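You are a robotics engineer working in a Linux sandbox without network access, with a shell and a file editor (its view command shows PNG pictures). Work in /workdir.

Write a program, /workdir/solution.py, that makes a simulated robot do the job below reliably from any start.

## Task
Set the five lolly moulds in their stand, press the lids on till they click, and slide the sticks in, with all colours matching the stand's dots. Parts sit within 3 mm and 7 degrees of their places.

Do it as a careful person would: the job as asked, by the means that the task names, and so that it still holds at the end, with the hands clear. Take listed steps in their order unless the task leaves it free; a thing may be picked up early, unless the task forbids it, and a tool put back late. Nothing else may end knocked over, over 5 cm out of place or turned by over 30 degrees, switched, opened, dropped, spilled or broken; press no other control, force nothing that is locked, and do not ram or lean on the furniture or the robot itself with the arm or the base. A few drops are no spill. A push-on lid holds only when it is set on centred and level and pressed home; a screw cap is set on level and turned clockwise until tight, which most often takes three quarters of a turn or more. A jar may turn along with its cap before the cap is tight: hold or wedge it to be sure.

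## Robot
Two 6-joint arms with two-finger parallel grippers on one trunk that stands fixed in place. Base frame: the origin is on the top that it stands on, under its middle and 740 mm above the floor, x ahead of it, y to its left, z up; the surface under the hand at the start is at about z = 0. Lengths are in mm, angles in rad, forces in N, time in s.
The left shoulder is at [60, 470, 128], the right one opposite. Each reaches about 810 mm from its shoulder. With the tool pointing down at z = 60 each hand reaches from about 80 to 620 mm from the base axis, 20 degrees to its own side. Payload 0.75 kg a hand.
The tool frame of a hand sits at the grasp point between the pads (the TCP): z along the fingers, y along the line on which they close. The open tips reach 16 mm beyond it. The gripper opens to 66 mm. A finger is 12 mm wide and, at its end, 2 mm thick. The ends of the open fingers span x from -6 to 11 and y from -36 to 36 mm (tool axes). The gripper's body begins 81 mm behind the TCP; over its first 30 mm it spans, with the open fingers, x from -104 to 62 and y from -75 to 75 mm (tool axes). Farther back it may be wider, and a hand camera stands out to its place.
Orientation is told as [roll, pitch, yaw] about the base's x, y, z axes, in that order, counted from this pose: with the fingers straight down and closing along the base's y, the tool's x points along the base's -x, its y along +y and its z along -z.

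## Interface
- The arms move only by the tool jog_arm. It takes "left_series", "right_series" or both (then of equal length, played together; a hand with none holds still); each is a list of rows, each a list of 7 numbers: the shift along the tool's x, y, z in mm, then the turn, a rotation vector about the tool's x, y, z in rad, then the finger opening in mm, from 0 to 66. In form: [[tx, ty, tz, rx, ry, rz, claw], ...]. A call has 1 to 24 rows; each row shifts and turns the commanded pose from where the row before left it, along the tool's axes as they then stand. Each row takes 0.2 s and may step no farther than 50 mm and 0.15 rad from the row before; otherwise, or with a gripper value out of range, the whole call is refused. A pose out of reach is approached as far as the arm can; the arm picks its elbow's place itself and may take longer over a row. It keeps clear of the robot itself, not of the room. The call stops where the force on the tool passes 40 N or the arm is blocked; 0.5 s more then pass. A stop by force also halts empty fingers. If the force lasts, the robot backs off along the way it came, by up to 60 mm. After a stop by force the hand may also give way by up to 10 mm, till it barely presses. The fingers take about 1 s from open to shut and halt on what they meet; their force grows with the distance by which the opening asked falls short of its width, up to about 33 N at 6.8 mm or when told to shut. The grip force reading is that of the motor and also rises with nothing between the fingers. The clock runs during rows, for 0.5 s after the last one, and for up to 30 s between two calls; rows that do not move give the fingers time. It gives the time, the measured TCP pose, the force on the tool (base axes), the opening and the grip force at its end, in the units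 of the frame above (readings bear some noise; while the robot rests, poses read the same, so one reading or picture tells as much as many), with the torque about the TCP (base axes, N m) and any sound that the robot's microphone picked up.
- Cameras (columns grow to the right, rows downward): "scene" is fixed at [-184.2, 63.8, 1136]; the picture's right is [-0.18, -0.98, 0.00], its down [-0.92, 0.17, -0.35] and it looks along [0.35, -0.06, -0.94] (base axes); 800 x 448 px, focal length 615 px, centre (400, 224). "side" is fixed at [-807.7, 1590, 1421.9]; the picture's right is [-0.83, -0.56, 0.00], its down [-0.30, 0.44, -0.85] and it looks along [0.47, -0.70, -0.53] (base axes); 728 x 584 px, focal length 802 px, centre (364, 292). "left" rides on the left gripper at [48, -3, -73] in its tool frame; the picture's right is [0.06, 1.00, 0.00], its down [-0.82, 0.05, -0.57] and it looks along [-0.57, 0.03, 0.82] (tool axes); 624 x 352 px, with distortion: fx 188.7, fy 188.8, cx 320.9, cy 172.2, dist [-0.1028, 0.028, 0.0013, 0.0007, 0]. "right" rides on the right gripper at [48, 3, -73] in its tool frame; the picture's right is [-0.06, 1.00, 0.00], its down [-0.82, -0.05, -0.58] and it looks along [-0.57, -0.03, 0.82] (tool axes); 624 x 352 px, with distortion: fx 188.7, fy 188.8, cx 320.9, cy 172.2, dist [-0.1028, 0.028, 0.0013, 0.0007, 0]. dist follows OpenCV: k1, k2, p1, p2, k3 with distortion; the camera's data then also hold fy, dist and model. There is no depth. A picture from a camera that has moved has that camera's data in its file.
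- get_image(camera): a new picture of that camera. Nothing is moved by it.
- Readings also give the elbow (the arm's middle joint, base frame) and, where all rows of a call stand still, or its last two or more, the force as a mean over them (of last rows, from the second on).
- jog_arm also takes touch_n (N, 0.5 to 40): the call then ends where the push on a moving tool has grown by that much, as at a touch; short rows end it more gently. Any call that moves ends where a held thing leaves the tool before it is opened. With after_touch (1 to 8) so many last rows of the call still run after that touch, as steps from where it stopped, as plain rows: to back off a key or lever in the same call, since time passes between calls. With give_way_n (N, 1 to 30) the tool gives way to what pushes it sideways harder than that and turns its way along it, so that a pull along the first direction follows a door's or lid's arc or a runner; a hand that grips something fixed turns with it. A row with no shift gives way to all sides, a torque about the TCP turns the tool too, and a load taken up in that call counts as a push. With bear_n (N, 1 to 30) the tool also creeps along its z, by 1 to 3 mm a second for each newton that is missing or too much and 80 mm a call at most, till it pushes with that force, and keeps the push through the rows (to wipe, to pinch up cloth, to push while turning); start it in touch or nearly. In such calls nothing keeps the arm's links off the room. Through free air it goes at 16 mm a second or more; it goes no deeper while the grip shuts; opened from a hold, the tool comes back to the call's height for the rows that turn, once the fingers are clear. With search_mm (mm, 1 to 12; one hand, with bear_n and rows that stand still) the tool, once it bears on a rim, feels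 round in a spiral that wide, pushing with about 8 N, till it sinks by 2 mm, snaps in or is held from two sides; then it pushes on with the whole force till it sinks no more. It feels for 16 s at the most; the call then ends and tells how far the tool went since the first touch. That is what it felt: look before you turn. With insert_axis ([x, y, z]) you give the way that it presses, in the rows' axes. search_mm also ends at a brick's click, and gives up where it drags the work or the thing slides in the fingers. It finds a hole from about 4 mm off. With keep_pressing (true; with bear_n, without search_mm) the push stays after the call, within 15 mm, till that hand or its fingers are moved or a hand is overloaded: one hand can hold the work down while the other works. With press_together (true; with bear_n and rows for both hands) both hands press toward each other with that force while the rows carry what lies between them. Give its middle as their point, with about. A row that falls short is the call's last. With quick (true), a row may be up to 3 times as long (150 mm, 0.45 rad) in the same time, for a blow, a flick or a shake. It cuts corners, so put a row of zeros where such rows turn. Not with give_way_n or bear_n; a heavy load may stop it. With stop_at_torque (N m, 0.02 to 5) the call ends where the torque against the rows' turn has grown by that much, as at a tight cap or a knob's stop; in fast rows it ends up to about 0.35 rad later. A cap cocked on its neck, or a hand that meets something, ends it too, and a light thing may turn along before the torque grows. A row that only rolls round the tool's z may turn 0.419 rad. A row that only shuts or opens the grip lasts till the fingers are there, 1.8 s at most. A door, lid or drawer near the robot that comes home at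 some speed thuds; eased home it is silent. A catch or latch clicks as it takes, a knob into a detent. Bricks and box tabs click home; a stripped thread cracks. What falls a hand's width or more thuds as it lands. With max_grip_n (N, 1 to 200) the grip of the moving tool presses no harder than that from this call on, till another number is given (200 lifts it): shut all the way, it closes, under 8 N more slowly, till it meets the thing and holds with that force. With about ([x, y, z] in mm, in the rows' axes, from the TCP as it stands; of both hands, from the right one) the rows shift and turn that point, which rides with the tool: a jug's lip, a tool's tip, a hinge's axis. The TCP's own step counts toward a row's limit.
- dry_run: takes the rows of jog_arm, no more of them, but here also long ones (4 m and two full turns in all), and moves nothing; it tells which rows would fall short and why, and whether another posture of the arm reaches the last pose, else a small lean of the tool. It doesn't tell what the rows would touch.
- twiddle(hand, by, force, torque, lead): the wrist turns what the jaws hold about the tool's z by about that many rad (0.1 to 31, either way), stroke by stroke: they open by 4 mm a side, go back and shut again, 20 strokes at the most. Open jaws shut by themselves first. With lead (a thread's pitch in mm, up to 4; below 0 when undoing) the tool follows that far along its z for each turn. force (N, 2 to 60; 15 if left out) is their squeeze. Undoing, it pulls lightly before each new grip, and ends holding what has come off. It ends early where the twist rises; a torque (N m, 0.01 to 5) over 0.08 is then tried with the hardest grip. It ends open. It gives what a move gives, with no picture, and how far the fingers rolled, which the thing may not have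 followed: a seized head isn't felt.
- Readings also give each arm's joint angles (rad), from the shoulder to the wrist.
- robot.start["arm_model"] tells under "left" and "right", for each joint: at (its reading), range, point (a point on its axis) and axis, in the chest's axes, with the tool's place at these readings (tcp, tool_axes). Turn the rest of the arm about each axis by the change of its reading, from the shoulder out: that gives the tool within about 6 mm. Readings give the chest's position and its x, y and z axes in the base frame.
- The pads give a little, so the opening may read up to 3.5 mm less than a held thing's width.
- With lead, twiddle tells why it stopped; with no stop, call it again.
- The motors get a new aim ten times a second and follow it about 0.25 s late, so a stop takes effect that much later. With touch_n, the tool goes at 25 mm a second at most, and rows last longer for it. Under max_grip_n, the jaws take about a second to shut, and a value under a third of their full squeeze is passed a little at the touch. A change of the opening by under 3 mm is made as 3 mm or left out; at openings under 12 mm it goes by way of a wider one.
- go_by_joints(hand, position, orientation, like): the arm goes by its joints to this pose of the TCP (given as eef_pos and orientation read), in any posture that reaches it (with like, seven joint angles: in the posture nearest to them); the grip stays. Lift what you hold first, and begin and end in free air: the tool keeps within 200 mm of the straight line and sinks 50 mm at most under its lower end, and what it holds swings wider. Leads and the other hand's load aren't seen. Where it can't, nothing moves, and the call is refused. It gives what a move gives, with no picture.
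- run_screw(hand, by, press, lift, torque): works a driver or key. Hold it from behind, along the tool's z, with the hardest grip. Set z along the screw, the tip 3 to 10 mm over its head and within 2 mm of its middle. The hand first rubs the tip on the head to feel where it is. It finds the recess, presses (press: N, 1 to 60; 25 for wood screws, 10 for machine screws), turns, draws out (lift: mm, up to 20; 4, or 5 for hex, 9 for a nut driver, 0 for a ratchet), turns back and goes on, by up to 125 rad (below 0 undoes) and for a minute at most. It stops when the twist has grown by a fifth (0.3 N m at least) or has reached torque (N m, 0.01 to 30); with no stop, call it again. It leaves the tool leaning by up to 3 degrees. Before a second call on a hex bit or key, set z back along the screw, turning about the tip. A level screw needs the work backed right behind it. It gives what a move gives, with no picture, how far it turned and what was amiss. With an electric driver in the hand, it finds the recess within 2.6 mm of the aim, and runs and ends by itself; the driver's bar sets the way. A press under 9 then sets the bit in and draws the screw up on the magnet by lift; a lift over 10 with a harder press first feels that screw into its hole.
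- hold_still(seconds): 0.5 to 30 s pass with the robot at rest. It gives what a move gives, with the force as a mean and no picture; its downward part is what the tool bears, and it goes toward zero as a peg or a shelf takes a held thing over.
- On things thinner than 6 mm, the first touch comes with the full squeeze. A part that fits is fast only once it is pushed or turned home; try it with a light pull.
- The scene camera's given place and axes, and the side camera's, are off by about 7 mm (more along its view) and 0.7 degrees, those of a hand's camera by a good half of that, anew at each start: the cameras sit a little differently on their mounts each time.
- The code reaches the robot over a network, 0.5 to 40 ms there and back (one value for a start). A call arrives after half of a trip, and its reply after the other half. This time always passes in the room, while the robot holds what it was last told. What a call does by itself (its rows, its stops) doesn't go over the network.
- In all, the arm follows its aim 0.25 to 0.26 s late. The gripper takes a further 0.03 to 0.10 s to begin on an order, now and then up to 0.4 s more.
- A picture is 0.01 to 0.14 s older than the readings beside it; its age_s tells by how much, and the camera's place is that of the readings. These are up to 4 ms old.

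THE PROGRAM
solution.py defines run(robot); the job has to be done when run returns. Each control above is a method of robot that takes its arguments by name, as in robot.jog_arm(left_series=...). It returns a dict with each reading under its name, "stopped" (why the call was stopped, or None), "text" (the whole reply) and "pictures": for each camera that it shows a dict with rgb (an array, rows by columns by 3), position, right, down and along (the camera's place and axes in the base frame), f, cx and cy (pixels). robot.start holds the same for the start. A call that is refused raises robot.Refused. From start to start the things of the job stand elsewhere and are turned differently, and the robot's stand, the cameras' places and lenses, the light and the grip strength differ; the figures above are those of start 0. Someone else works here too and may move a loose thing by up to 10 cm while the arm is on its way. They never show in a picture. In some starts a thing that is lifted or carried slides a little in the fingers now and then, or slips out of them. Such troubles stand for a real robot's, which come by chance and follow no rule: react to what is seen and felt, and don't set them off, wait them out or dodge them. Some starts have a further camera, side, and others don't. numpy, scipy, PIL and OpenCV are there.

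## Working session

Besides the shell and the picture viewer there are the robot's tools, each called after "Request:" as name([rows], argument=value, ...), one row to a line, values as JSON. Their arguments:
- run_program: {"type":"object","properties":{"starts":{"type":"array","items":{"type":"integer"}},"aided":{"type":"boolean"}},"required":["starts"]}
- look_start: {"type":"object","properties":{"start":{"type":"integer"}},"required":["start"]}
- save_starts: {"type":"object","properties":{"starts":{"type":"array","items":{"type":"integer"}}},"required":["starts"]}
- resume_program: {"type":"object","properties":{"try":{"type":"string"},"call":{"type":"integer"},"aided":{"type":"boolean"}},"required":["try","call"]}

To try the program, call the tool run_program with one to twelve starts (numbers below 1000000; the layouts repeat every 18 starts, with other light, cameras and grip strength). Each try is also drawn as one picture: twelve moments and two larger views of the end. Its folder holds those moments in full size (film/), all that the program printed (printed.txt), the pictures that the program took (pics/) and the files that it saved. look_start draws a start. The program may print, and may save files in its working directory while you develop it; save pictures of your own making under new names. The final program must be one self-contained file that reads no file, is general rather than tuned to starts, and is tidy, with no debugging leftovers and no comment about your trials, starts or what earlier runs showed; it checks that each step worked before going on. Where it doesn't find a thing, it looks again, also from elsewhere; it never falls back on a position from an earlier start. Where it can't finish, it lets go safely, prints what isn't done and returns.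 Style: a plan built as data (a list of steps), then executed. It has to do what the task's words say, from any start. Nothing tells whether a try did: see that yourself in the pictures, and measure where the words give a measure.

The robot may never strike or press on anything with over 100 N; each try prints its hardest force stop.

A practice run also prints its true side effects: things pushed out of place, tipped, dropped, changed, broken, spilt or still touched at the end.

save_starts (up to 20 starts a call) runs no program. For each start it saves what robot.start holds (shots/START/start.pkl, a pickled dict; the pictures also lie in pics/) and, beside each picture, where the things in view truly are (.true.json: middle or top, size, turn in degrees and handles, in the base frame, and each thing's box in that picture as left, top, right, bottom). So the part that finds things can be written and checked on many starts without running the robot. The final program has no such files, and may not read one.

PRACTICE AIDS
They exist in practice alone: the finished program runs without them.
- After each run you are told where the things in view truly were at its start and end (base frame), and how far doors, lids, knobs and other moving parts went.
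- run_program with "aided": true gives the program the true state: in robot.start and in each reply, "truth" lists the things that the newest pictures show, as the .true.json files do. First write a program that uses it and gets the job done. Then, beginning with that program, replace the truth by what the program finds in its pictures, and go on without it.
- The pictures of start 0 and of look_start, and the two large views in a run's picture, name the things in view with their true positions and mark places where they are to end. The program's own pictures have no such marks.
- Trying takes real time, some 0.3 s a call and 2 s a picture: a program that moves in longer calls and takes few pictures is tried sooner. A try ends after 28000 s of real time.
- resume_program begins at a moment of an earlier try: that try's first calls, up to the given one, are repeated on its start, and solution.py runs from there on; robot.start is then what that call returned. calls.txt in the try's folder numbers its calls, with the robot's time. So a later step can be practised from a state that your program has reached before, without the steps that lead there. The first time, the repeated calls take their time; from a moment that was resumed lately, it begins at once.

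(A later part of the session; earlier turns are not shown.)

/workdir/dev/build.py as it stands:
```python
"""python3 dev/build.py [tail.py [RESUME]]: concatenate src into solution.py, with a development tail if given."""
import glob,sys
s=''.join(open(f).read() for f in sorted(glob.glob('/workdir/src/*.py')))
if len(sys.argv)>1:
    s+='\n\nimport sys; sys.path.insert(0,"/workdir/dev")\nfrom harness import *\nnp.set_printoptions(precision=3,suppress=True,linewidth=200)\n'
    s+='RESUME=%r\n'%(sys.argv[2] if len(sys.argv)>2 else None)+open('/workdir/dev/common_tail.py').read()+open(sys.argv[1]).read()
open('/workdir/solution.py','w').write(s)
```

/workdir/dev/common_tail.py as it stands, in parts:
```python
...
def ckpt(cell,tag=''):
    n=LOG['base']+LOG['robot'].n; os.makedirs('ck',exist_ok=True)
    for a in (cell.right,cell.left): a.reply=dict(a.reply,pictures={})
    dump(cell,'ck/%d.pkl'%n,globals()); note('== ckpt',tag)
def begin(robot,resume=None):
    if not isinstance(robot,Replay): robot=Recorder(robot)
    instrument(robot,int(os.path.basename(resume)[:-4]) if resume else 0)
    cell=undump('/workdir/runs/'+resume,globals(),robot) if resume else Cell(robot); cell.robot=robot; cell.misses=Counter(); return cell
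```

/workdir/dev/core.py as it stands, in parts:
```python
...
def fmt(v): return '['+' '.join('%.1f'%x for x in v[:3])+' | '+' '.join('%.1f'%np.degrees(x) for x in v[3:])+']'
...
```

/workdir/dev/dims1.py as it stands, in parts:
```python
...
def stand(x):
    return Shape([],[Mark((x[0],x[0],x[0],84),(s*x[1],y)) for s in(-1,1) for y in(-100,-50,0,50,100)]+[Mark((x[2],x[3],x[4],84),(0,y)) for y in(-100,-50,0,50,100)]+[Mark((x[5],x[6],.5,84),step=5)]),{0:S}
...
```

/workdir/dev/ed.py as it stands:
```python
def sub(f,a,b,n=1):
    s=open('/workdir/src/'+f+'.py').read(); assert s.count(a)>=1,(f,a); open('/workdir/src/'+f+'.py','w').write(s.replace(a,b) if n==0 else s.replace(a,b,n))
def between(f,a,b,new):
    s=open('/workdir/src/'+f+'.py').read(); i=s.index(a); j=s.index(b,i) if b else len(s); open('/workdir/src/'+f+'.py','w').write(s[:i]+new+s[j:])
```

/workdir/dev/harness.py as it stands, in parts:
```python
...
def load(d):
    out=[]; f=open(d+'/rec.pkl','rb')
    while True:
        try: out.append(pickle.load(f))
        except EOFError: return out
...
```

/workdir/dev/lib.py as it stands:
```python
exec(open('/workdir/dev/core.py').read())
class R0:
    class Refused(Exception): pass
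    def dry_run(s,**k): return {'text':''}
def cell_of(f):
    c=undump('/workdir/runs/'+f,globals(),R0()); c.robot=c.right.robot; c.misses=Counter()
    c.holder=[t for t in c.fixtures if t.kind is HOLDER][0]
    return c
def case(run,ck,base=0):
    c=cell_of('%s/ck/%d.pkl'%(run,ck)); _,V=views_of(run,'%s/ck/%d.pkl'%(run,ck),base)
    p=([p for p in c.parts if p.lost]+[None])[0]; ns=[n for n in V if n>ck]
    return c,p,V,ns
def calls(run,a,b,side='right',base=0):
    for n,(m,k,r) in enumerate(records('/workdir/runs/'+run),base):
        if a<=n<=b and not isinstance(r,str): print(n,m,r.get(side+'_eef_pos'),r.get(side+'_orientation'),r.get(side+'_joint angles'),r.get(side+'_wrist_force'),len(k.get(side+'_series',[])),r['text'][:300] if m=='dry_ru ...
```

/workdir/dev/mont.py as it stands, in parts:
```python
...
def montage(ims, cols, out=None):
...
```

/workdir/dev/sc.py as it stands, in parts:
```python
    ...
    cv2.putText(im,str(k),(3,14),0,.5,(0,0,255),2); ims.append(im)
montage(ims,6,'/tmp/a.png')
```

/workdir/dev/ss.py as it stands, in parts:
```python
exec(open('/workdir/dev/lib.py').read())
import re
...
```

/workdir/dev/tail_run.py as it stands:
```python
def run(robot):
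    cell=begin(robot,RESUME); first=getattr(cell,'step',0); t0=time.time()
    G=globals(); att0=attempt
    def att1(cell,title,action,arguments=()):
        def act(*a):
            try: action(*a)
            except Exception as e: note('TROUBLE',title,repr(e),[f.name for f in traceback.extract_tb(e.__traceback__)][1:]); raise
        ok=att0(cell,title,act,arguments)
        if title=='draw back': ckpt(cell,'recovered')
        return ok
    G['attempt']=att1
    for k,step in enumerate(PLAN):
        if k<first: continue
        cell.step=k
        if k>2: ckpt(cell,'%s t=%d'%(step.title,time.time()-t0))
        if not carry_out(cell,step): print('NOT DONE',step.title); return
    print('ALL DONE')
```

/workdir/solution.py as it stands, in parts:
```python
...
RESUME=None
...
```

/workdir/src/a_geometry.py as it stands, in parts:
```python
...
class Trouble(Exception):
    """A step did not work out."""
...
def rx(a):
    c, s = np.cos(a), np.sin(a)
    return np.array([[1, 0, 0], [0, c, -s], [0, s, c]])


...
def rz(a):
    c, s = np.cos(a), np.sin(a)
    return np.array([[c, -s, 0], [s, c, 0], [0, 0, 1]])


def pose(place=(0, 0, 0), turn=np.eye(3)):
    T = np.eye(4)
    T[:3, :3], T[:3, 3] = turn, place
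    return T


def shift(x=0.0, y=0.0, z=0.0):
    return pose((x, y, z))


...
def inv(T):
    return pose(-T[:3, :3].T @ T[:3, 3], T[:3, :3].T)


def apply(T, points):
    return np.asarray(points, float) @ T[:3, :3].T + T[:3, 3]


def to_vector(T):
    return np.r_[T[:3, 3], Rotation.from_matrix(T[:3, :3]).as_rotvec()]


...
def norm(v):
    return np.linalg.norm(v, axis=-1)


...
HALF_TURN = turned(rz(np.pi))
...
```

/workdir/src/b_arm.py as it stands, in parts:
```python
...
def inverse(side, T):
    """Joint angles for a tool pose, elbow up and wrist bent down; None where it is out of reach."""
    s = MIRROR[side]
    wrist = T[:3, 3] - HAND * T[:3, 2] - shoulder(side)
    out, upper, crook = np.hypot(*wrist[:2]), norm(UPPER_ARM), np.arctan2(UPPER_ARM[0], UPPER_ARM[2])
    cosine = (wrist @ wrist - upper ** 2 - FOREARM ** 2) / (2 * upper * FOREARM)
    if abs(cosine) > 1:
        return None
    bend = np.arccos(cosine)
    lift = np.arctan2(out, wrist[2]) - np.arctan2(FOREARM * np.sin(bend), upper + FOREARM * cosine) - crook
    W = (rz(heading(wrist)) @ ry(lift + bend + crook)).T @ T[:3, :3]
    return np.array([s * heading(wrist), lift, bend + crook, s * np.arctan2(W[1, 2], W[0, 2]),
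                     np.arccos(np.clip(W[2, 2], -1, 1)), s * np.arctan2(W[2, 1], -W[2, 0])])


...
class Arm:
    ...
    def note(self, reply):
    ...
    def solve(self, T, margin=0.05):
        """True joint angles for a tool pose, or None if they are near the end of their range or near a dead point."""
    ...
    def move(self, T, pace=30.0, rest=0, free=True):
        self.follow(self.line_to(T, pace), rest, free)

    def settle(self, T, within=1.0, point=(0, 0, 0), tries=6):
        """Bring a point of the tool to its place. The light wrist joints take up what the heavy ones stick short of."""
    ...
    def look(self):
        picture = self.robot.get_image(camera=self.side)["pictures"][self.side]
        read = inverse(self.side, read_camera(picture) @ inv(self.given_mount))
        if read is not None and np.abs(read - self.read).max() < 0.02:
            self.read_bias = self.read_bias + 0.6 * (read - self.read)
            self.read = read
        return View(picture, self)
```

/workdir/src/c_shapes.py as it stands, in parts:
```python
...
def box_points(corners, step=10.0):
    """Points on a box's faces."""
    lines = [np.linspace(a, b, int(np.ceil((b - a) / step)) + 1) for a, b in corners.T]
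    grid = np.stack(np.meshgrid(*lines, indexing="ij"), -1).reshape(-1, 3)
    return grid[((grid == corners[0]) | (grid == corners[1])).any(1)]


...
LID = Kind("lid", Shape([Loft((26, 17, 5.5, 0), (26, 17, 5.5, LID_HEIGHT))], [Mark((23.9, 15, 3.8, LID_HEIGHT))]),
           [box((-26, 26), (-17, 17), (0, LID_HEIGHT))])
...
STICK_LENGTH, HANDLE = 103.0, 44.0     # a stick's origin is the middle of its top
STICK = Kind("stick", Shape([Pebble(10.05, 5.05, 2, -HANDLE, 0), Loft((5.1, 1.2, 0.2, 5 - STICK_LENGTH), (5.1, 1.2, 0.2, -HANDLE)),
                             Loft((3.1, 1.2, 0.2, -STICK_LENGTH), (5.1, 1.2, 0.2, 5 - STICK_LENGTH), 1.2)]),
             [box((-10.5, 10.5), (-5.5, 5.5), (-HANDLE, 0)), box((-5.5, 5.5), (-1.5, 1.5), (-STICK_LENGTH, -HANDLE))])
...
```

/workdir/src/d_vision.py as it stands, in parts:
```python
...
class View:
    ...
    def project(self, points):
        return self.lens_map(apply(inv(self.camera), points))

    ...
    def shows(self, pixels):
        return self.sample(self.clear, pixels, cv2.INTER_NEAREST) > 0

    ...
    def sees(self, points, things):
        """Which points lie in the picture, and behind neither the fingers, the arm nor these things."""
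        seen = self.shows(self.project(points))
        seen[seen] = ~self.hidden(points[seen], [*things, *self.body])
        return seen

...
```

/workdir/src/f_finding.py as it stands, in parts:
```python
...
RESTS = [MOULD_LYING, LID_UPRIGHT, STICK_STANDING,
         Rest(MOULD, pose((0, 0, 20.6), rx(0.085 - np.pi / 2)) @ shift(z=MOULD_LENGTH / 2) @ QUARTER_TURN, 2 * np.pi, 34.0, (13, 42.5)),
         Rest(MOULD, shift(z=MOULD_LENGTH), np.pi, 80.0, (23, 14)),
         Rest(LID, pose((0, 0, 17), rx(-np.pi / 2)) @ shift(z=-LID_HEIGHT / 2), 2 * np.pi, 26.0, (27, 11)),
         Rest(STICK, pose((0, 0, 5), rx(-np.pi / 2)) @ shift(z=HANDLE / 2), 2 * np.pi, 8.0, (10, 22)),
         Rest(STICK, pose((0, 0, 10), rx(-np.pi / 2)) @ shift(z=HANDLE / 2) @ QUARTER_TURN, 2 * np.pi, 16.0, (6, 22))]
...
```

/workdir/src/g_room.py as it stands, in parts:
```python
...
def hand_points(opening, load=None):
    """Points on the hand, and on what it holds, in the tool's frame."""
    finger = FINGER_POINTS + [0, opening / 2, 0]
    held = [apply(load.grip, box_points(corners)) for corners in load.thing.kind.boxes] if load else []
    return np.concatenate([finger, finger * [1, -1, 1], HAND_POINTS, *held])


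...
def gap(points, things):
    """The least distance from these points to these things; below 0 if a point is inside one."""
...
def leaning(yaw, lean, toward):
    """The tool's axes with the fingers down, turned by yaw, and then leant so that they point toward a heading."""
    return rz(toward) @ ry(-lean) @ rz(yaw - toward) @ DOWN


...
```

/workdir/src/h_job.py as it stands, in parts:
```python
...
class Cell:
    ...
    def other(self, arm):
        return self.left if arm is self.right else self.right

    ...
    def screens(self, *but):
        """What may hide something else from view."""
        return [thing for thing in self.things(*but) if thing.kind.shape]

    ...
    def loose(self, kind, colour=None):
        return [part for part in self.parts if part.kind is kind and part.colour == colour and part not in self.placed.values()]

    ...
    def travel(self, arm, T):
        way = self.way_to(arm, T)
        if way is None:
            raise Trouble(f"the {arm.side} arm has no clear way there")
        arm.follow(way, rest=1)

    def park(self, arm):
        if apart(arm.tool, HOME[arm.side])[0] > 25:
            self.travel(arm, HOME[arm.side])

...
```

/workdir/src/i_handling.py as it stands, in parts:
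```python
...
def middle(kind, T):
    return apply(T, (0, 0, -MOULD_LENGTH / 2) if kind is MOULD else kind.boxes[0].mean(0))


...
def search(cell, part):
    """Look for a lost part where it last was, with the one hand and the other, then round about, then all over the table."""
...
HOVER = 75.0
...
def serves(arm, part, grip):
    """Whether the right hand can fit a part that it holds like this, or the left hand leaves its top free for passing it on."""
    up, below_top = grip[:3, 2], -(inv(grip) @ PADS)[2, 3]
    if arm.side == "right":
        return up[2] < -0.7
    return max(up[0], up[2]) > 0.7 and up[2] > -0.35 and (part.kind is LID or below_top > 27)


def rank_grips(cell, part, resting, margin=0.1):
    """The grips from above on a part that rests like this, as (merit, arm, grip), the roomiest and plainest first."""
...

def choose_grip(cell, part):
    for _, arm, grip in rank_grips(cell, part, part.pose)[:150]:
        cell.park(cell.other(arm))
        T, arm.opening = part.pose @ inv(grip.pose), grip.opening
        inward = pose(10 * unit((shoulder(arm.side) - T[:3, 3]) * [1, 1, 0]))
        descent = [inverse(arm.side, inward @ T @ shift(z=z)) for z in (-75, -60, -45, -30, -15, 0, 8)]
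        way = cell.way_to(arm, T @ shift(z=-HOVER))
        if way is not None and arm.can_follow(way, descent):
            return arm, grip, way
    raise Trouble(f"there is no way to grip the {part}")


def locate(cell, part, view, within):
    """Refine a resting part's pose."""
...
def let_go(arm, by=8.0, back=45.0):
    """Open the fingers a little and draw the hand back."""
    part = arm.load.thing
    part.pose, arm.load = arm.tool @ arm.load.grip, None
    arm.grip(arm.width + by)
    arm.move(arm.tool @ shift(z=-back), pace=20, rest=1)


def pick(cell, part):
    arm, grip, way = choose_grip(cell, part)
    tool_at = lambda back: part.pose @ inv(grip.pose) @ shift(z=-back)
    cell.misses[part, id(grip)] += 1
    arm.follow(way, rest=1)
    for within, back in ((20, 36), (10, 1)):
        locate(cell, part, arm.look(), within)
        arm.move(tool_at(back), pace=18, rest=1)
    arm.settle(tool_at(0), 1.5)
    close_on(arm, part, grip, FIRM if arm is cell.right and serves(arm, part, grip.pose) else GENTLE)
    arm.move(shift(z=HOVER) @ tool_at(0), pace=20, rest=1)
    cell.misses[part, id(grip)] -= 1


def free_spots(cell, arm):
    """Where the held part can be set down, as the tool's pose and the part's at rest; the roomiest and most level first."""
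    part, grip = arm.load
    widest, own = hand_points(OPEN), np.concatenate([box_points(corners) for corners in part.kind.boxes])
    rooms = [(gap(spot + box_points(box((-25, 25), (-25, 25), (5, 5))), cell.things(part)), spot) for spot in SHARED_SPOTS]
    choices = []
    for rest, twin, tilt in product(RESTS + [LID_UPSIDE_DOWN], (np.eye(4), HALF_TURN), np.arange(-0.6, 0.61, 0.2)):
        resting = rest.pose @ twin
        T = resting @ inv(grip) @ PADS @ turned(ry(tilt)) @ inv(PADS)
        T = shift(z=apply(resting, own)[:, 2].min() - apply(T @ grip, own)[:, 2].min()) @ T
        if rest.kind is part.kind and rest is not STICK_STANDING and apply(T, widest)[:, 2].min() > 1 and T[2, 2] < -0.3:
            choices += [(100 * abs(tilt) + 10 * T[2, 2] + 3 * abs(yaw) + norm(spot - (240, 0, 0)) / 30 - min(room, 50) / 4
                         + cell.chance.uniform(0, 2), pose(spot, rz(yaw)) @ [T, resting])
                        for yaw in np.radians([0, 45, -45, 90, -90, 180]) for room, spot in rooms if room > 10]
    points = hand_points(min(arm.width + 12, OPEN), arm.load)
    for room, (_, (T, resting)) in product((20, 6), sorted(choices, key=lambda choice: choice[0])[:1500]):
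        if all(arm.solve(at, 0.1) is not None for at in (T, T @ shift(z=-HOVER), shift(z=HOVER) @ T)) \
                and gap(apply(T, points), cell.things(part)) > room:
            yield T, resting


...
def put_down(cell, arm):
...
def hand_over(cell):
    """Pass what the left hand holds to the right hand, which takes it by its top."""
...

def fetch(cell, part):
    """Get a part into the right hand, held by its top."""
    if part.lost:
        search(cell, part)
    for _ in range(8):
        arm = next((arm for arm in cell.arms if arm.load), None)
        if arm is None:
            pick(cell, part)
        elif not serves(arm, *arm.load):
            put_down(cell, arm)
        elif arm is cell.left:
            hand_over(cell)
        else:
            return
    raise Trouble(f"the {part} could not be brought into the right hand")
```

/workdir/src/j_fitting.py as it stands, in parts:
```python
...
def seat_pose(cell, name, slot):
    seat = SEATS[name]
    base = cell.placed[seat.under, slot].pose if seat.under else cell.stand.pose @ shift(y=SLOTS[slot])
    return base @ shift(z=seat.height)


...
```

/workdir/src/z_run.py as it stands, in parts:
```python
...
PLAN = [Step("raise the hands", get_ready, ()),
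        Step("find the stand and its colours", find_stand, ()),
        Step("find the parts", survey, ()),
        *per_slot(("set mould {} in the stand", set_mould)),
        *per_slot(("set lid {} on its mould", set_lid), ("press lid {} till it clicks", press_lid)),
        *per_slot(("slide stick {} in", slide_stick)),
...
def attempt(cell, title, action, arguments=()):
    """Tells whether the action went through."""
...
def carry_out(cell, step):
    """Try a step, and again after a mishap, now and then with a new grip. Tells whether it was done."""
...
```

```bash
cd /workdir && grep -n "TROUBLE\|DROP\|ckpt" runs/028_start57/log.txt | sed -n '/set lid 2/,/set lid 3/p' | cut -c1-170;  grep -n "TROUBLE\|DROP\|ckpt" runs/028_start59/log.txt | sed -n '/ckpt set lid 5/,/stick 1/p' | cut -c1-170; sed -n '/ckpt set lid 2/,/ckpt set lid 3/p' runs/028_start57/log.txt | grep " fit look" | cut -c1-140 | head -20
```

```text
191:595 == ckpt set lid 2 on its mould t=704
196:606 DROP orange lid right at [ 354. -135.  158.]
197:608 TROUBLE set lid 2 on its mould Trouble('the held thing left the fingers') ['set_lid', 'place', '<genexpr>', 'insert', 'travel', 'fol1', 'grip1', 'grip', 'send']
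199:614 == ckpt recovered
200:708 TROUBLE set lid 2 on its mould Trouble('the orange lid was not found') ['set_lid', 'place', 'fetch', 'search']
201:713 == ckpt recovered
202:805 TROUBLE set lid 2 on its mould Trouble('the orange lid was not found') ['set_lid', 'place', 'fetch', 'search']
203:810 == ckpt recovered
204:902 TROUBLE set lid 2 on its mould Trouble('the orange lid was not found') ['set_lid', 'place', 'fetch', 'search']
205:907 == ckpt recovered
207:907 == ckpt set lid 3 on its mould t=1032
330:983 == ckpt set lid 5 on its mould t=1222
335:996 DROP blue lid right at [ 338. -562.  157.]
337:998 TROUBLE set lid 5 on its mould Trouble('the held thing left the fingers') ['set_lid', 'place', '<genexpr>', 'insert', 'travel', 'fol1', 'grip1', 'grip', 'send']
339:1004 == ckpt recovered
341:1019 TROUBLE set lid 5 on its mould Trouble('there is no way to grip the blue lid') ['set_lid', 'place', 'fetch', 'pick', 'choose_grip']
342:1024 == ckpt recovered
343:1024 TROUBLE set lid 5 on its mould Trouble('there is no way to grip the blue lid') ['set_lid', 'place', 'fetch', 'pick', 'choose_grip']
344:1027 == ckpt recovered
345:1027 TROUBLE set lid 5 on its mould Trouble('there is no way to grip the blue lid') ['set_lid', 'place', 'fetch', 'pick', 'choose_grip']
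346:1030 == ckpt recovered
348:1030 == ckpt slide stick 1 in t=1254
```

```bash
cd /workdir && cat > /tmp/a.py <<'E'
exec(open('/workdir/dev/lib.py').read())
c,p,V,ns=case('028_start57',614)
P=np.array([[351,-126,16.]]); ims=[]
for n in ns:
    if n>708: break
    v=V[n]; u=v.project(P)[0]
    if v.shows(u[None])[0]:
        x,y=u.round().astype(int); im=cv2.copyMakeBorder(v.raw[:,:,::-1],50,50,50,50,0)[y:y+100,x:x+100]; im=cv2.resize(im,(300,300),interpolation=cv2.INTER_CUBIC)
        cv2.putText(im,'%d %s %s'%(n,v.eye.round(),v.sees(P,c.screens())),(3,290),0,.45,(0,255,255),1); ims.append(im)
montage(ims[:20],5,'/tmp/a.png')
c,p,V,ns=case('028_start59',1024); p=c.loose(LID,'blue')[0]; print(fmt(to_vector(p.pose)),p.pose[:3,:3],fmt(to_vector(c.holder.pose)))
E
python3 /tmp/a.py
```

```text
[364.9 -540.3 18.2 | -49.1 94.2 -95.3] [[-0.583 -0.004  0.812]
 [-0.812 -0.014 -0.583]
 [ 0.013 -1.     0.005]] [418.4 -495.3 0.0 | -0.0 -0.0 -172.8]
```

View /tmp/a.png

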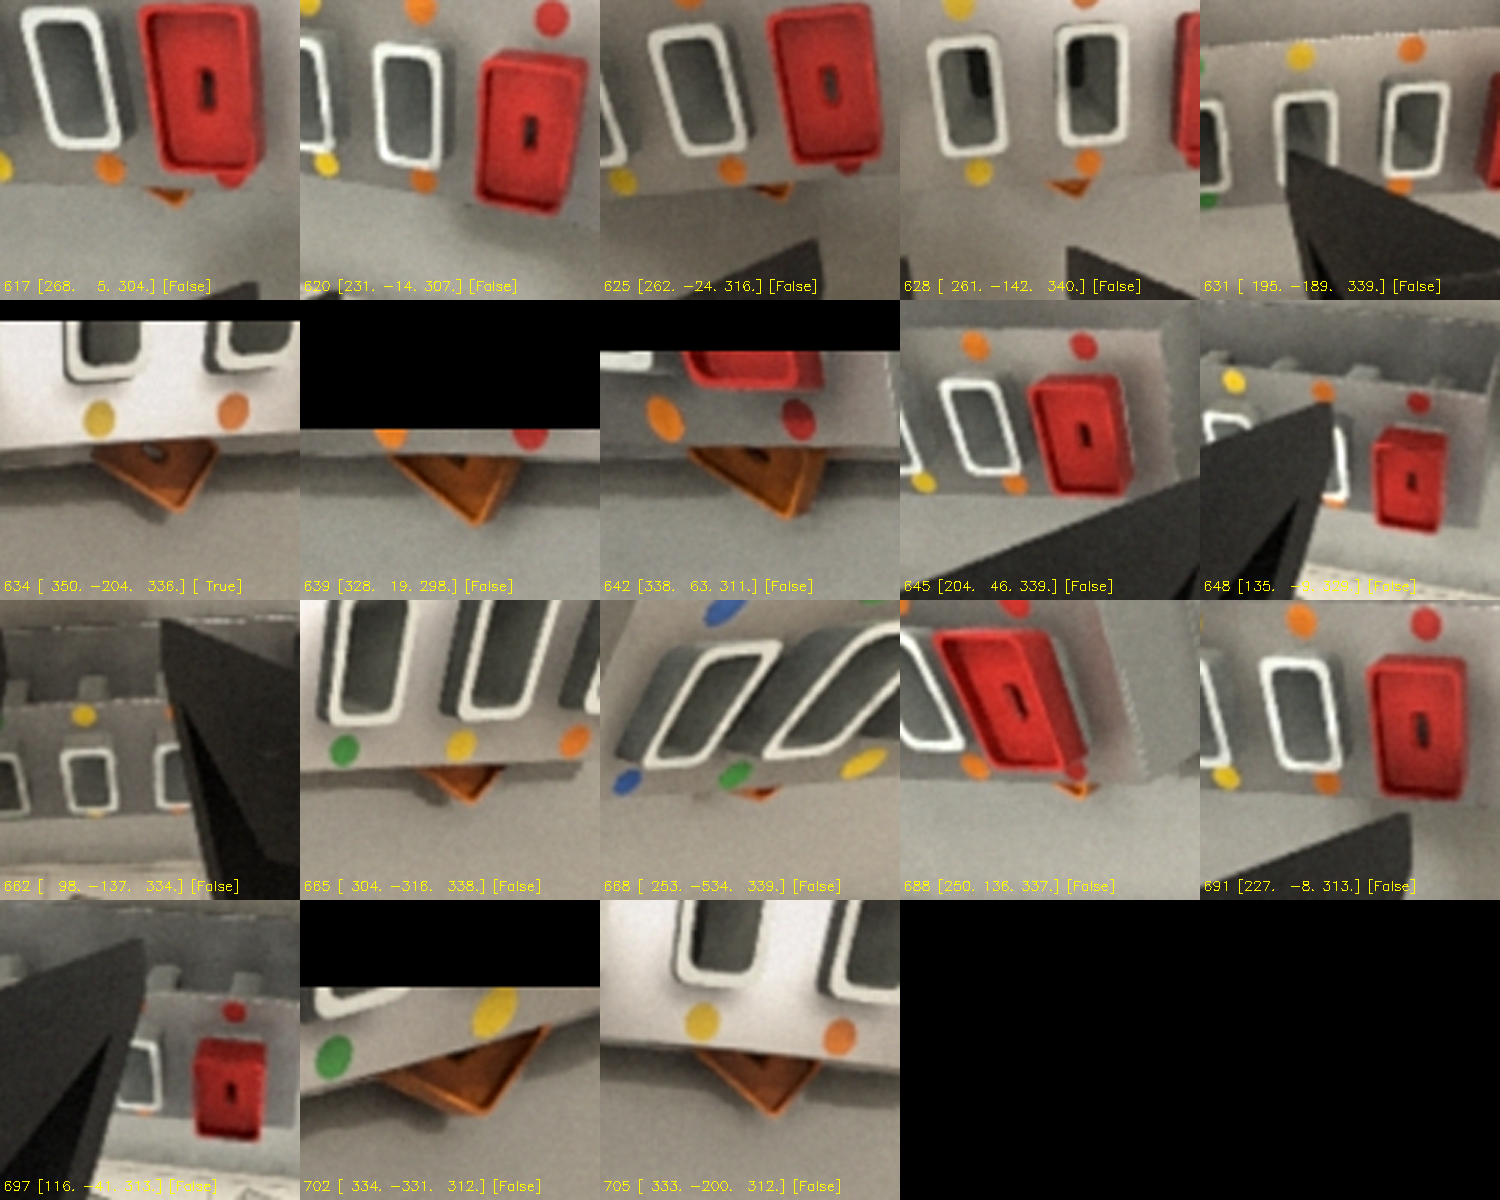

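```bash
cd /workdir && for r in runs/*/; do if [ -f $r/log.txt ] && ! grep -q DROP $r/log.txt; then n=$(grep -c "grip .* 0 {" $r/log.txt); echo "$r grips=$n $(grep TROUBLE $r/log.txt | grep "held thing left" | sed "s/Trouble(.*') //" | cut -c1-150 | tr '\n' ';')"; fi; done | awk '{s+=substr($2,7)} NF>2{print} END{print NR,"runs",s,"grips"}'
```

```text
runs/018_start15/ grips=65 923 TROUBLE the right arm was stopped: stopped in row 8 (right hand): the held thing left the tool; the commanded pose is now the measured one;
runs/021_start33/ grips=25 110 TROUBLE set mould 1 in the stand ['set_mould', 'place', 'fetch', 'pick', 'move', 'follow', 'send'];
runs/025_start45/ grips=39 537 TROUBLE set mould 3 in the stand ['set_mould', 'place', 'fetch', 'put_down', 'move', 'follow', 'send'];
runs/026_start49/ grips=21 312 TROUBLE set lid 1 on its mould ['set_lid', 'place', 'fetch', 'pick', 'move', 'follow', 'send'];
45 runs 3136 grips
```

```bash
cd /workdir && python3 - <<'E'
exec(open('dev/ed.py').read())
sub('i_handling','''def choose_grip(cell, part):
    for _, arm, grip''','''def choose_grip(cell, part):
    """The arm, the grip and the way there; None if there is no such."""
    for _, arm, grip''')
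sub('i_handling','''    raise Trouble(f"there is no way to grip the {part}")
''','''    return None
''')
sub('i_handling','''def pick(cell, part):
    arm, grip, way = choose_grip(cell, part)
''','''def pick(cell, part, arm, grip, way):
''')
sub('i_handling','''def free_spots(''','''def plan_drag(cell, part):
    """The arm, its pose with the shut fingertips on a lying part's top, and a shift that takes the part into the open."""
    things, hand = cell.things(part), hand_points(0)
    own = [apply(part.pose, box_points(corners)) for corners in part.kind.boxes]
    top, own = np.r_[own[0].mean(0)[:2], own[0][:, 2].max()], np.concatenate(own)
    headings = np.arange(12) * np.pi / 6
    pulls = [pull for pull in (60 * rz(a)[:, 0] for a in headings)
             if min(gap(own + share * pull, things) for share in (0.2, 0.5, 1)) > min(gap(own, things), 10) - 1]
    pulls.sort(key=lambda pull: norm(top + pull - (240, 0, 0)) / 4 - min(gap(own + pull, things), 50))
    for pull, lean, toward, yaw, arm in product(pulls if top[2] < 60 else (), (0.02, 0.25, 0.5, 0.7), headings, headings[::2], cell.arms):
        T = pose(top, leaning(yaw, lean, toward)) @ shift(-2.5, 0, -16)
        stops = [T @ shift(z=-HOVER), T, pose(pull / 2) @ T, pose(pull) @ T, pose(pull) @ T @ shift(z=-HOVER)]
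        if all(arm.solve(at, 0.1) is not None and gap(apply(at, hand), things) > 4 for at in stops):
            return arm, T, pull
    raise Trouble(f"there is no way to grip the {part}")


def drag_clear(cell, part):
    """Draw a part out from where there is no room to grip it."""
    arm, T, pull = plan_drag(cell, part)
    cell.park(cell.other(arm))
    arm.opening, planned = 30.0, part.pose
    cell.travel(arm, T @ shift(z=-HOVER))
    locate(cell, part, arm.look(), 15)
    T = pose(middle(part.kind, part.pose) - middle(part.kind, planned)) @ T
    arm.grip(0)
    arm.move(T @ shift(z=-15), pace=15, rest=1)
    arm.settle(T @ shift(z=-14), 2.0, tries=3)
    part.pose, part.lost = pose(pull / 2) @ part.pose, True
    for stop in (shift(z=-5) @ T, pose(pull - (0, 0, 5)) @ T, pose(pull) @ T @ shift(z=-HOVER)):
        arm.move(stop, pace=10, rest=1, free=False)
    arm.grip(30)


def free_spots(''')
between('i_handling','def fetch(',None,'''def fetch(cell, part):
    """Get a part into the right hand, held by its top."""
    for _ in range(8):
        if part.lost:
            search(cell, part)
        arm = next((arm for arm in cell.arms if arm.load), None)
        if arm is None:
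            if choice := choose_grip(cell, part):
                pick(cell, part, *choice)
            else:
                drag_clear(cell, part)
        elif not serves(arm, *arm.load):
            put_down(cell, arm)
        elif arm is cell.left:
            hand_over(cell)
        else:
            return
    raise Trouble(f"the {part} could not be brought into the right hand")
''')
E
cat dev/cov.py; cat > /tmp/a.py <<'E'
exec(open('/workdir/dev/lib.py').read())
c=cell_of('028_start59/ck/1024.pkl'); p=c.loose(LID,'blue')[0]; t=time.time()
arm,T,pull=plan_drag(c,p); print(arm.side,fmt(to_vector(T)),T[:3,2],pull,time.time()-t)
E
python3 /tmp/a.py
```

```text
exec(open('/workdir/dev/v1.py').read().split("if __name__")[0])
rng=np.random.default_rng(0)
for f in ['018_start%d'%k for k in (2,10,11,12,13,14,15,16)]:
    c=cell_of(f+'/ck/64.pkl')
    for kind in (MOULD,LID,STICK):
        for slot in range(5):
            p=[p for p in c.parts if p.kind is kind and p not in c.placed.values() and (kind is MOULD or p.colour==c.colours[slot])][0]
            if kind is STICK and slot in(1,3):
                home=p.pose; seat=seat_pose(c,kind.name,slot); rest=LID_UPRIGHT if kind is LID else RESTS[-2]; res=[]
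                while len(res)<6:
                    xy=home[:3,3]+(seat[:3,3]-home[:3,3])*rng.random()+rng.normal(0,55,3); p.pose=pose(xy*[1,1,0],rz(rng.random()*6.28))@rest.pose
                    if gap(apply(p.pose,np.concatenate([box_points(b) for b in kind.boxes])),c.things(p))<0: continue
                    r=rank_grips(c,p); res.append('ok' if r else 'NO%s gap %d %s'%((xy[:2]-c.stand.pose[:2,3]).round(),gap(middle(kind,p.pose)[None],c.things(p)),p.pose[:2,2].round(1)))
                print(f,kind.name,res,flush=True)
            p.pose=seat_pose(c,kind.name,slot); c.placed[kind.name,slot]=p
right [374.0 -545.3 51.7 | 0.0 178.9 0.0] [ 0.02  0.   -1.  ] [-51.962  30.      0.   ] 0.05463814735412598
```

```bash
cd /workdir && cat > dev/cov3.py <<'E'
exec(open('/workdir/dev/lib.py').read())
rng=np.random.default_rng(0); n=ok=0
for run in ['026_start%d'%k for k in (47,49,50,52,53,54,55)]:
    L=open('/workdir/runs/'+run+'/log.txt').read().splitlines()
    for ck in [l.split()[0] for l in L if 'ckpt slide stick 2' in l or 'ckpt slide stick 4' in l]:
        c=cell_of('%s/ck/%s.pkl'%(run,ck)); slot=sum(k[0]=='stick' for k in c.placed); p=c.loose(STICK,c.colours[slot])[0]
        home=p.pose; seat=seat_pose(c,'stick',slot); res=[]
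        while len(res)<6:
            xy=home[:3,3]+(seat[:3,3]-home[:3,3])*rng.random()+rng.normal(0,55,3); p.pose=pose(xy*[1,1,0],rz(rng.random()*6.28))@RESTS[-2].pose
            if gap(apply(p.pose,np.concatenate([box_points(b) for b in STICK.boxes])),c.things(p))<0: continue
            s=''
            for k in range(3):
                if rank_grips(c,p,p.pose): s+='ok'; break
                t=time.time()
                try: arm,T,pull=plan_drag(c,p); p.pose=pose(pull)@p.pose; s+='drag(%.0fs,%.2f)'%(time.time()-t,T[2,2])
                except Trouble: s+='NO(%.0fs)%s%s'%(time.time()-t,(middle(STICK,p.pose)-c.stand.pose[:3,3])[:2].round(),p.pose[:2,2].round(1)); break
            res.append(s)
        print(run,res,flush=True)
E
timeout 560 python3 dev/cov3.py
```

```text
026_start47 ['ok', 'ok', 'ok', 'ok', 'ok', 'ok']
026_start47 ['drag(1s,-0.88)ok', 'ok', 'ok', 'ok', 'drag(1s,-0.97)ok', 'ok']
026_start49 ['ok', 'ok', 'ok', 'ok', 'ok', 'NO(2s)[ 58. -81.][-0.  1.]']
026_start49 ['ok', 'ok', 'ok', 'ok', 'drag(1s,-0.97)ok', 'ok']
026_start50 ['drag(1s,-0.88)ok', 'ok', 'ok', 'ok', 'drag(1s,-0.88)ok', 'ok']
026_start50 ['ok', 'ok', 'ok', 'drag(1s,-0.97)ok', 'ok', 'ok']
026_start52 ['ok', 'ok', 'ok', 'ok', 'ok', 'ok']
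026_start52 ['ok', 'ok', 'ok', 'ok', 'ok', 'ok']
026_start53 ['ok', 'ok', 'ok', 'ok', 'ok', 'ok']
026_start53 ['ok', 'ok', 'drag(1s,-0.88)ok', 'ok', 'drag(1s,-0.97)ok', 'ok']
026_start54 ['drag(1s,-0.76)ok', 'ok', 'ok', 'ok', 'drag(1s,-0.97)ok', 'ok']
026_start54 ['ok', 'drag(1s,-0.97)ok', 'ok', 'ok', 'ok', 'ok']
026_start55 ['ok', 'ok', 'ok', 'ok', 'ok', 'ok']
026_start55 ['ok', 'ok', 'ok', 'ok', 'ok', 'ok']
```

```bash
cd /workdir && python3 dev/build.py dev/tail_run.py 028_start59/ck/1024.pkl; grep -l "no way to grip" runs/*/log.txt; grep -h "no way to grip\|ckpt recov" runs/023_start19/log.txt runs/022_*/log.txt | cut -c1-120 | grep -A1 "no way" | head -20
```

```text
runs/016_start0/log.txt
runs/017_start0/log.txt
runs/018_start11/log.txt
runs/018_start15/log.txt
runs/020_start29/log.txt
runs/022_start23/log.txt
runs/022_start24/log.txt
runs/023_start19/log.txt
runs/028_start59/log.txt
556 TROUBLE slide stick 2 in Trouble('there is no way to grip the orange stick') ['slide_stick', 'place', 'fetch', 'pick
562 == ckpt recovered
562 TROUBLE slide stick 2 in Trouble('there is no way to grip the orange stick') ['slide_stick', 'place', 'fetch', 'pick
566 == ckpt recovered
566 TROUBLE slide stick 2 in Trouble('there is no way to grip the orange stick') ['slide_stick', 'place', 'fetch', 'pick
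570 == ckpt recovered
--
1475 TROUBLE slide stick 2 in Trouble('there is no way to grip the orange stick') ['slide_stick', 'place', 'fetch', 'pic
1481 == ckpt recovered
1481 TROUBLE slide stick 2 in Trouble('there is no way to grip the orange stick') ['slide_stick', 'place', 'fetch', 'pic
1485 == ckpt recovered
1485 TROUBLE slide stick 2 in Trouble('there is no way to grip the orange stick') ['slide_stick', 'place', 'fetch', 'pic
1489 == ckpt recovered
--
156 TROUBLE set mould 1 in the stand Trouble('there is no way to grip the mould') ['set_mould', 'place', 'fetch', 'pick'
162 == ckpt recovered
--
1226 TROUBLE set lid 2 on its mould Trouble('there is no way to grip the orange lid') ['set_lid', 'place', 'fetch', 'pic
1232 == ckpt recovered
1232 TROUBLE set lid 2 on its mould Trouble('there is no way to grip the orange lid') ['set_lid', 'place', 'fetch', 'pic
```

Request:
resume_program(try="028_start59", call=1024)

```text
start 59: the program ran to its end; ended at 1564 s after 183 calls; force stops 0; side effects: none; picture: runs/029_start59/film.png
truly, at the start (base frame, mm): lolly mould middle [160.0, -56.0, 12.0], turned 119.0 degrees; lolly stick middle [419.0, -526.0, 58.0], turned -82.0 degrees; lolly mould middle [305.0, -13.0, 12.0], turned 77.0 degrees; lolly stick middle [405.0, -425.0, 58.0], turned -82.0 degrees; lolly mould middle [392.0, -14.0, 12.0], turned 104.0 degrees; lolly stick middle [423.0, -560.0, 58.0], turned -82.0 degrees; lolly mould middle [173.0, 118.0, 12.0], turned 83.0 degrees; lolly stick middle [414.0, -493.0, 58.0], turned -82.0 degrees; lolly mould middle [292.0, 136.0, 12.0], turned 81.0 degrees; lolly stick middle [410.0, -459.0, 58.0], turned -82.0 degrees; mould lid middle [544.0, -445.0, 9.0], turned 66.0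 degrees; mould lid middle [254.0, -426.0, 9.0], turned 166.0 degrees; mould lid middle [225.0, -497.0, 9.0], turned -88.0 degrees; mould lid middle [213.0, -171.0, 9.0], turned -163.0 degrees; mould lid middle [332.0, -561.0, 9.0], turned -33.0 degrees; ice block middle [470.0, 560.0, 44.0], turned -90.0 degrees
truly, at the end (base frame, mm): lolly mould middle [356.0, -316.0, 57.0], turned 90.0 degrees; lolly stick middle [356.0, -114.0, 98.0], turned -89.0 degrees; lolly mould middle [356.0, -166.0, 57.0], turned -90.0 degrees; lolly stick middle [356.0, -166.0, 98.0], turned -90.0 degrees; lolly mould middle [356.0, -114.0, 57.0], turned 90.0 degrees; lolly stick middle [355.0, -216.0, 98.0], turned -90.0 degrees; lolly mould middle [356.0, -264.0, 57.0], turned -90.0 degrees; lolly stick middle [356.0, -264.0, 98.0], turned -90.0 degrees; lolly mould middle [356.0, -215.0, 57.0], turned -90.0 degrees; lolly stick middle [356.0, -316.0, 98.0], turned -90.0 degrees; mould lid middle [356.0, -114.0, 103.0], turned -90.0 degrees; mould lid middle [356.0, -166.0, 103.0], turned -90.0 degrees; mould lid middle [356.0, -215.0, 103.0], turned -90.0 degrees; mould lid middle [356.0, -264.0, 103.0], turned -90.0 degrees; mould lid middle [356.0, -316.0, 103.0], turned 90.0 degrees; bottle cap middle [250.0, 328.0, 8.0], turned -90.0 degrees
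ALL DONE
```

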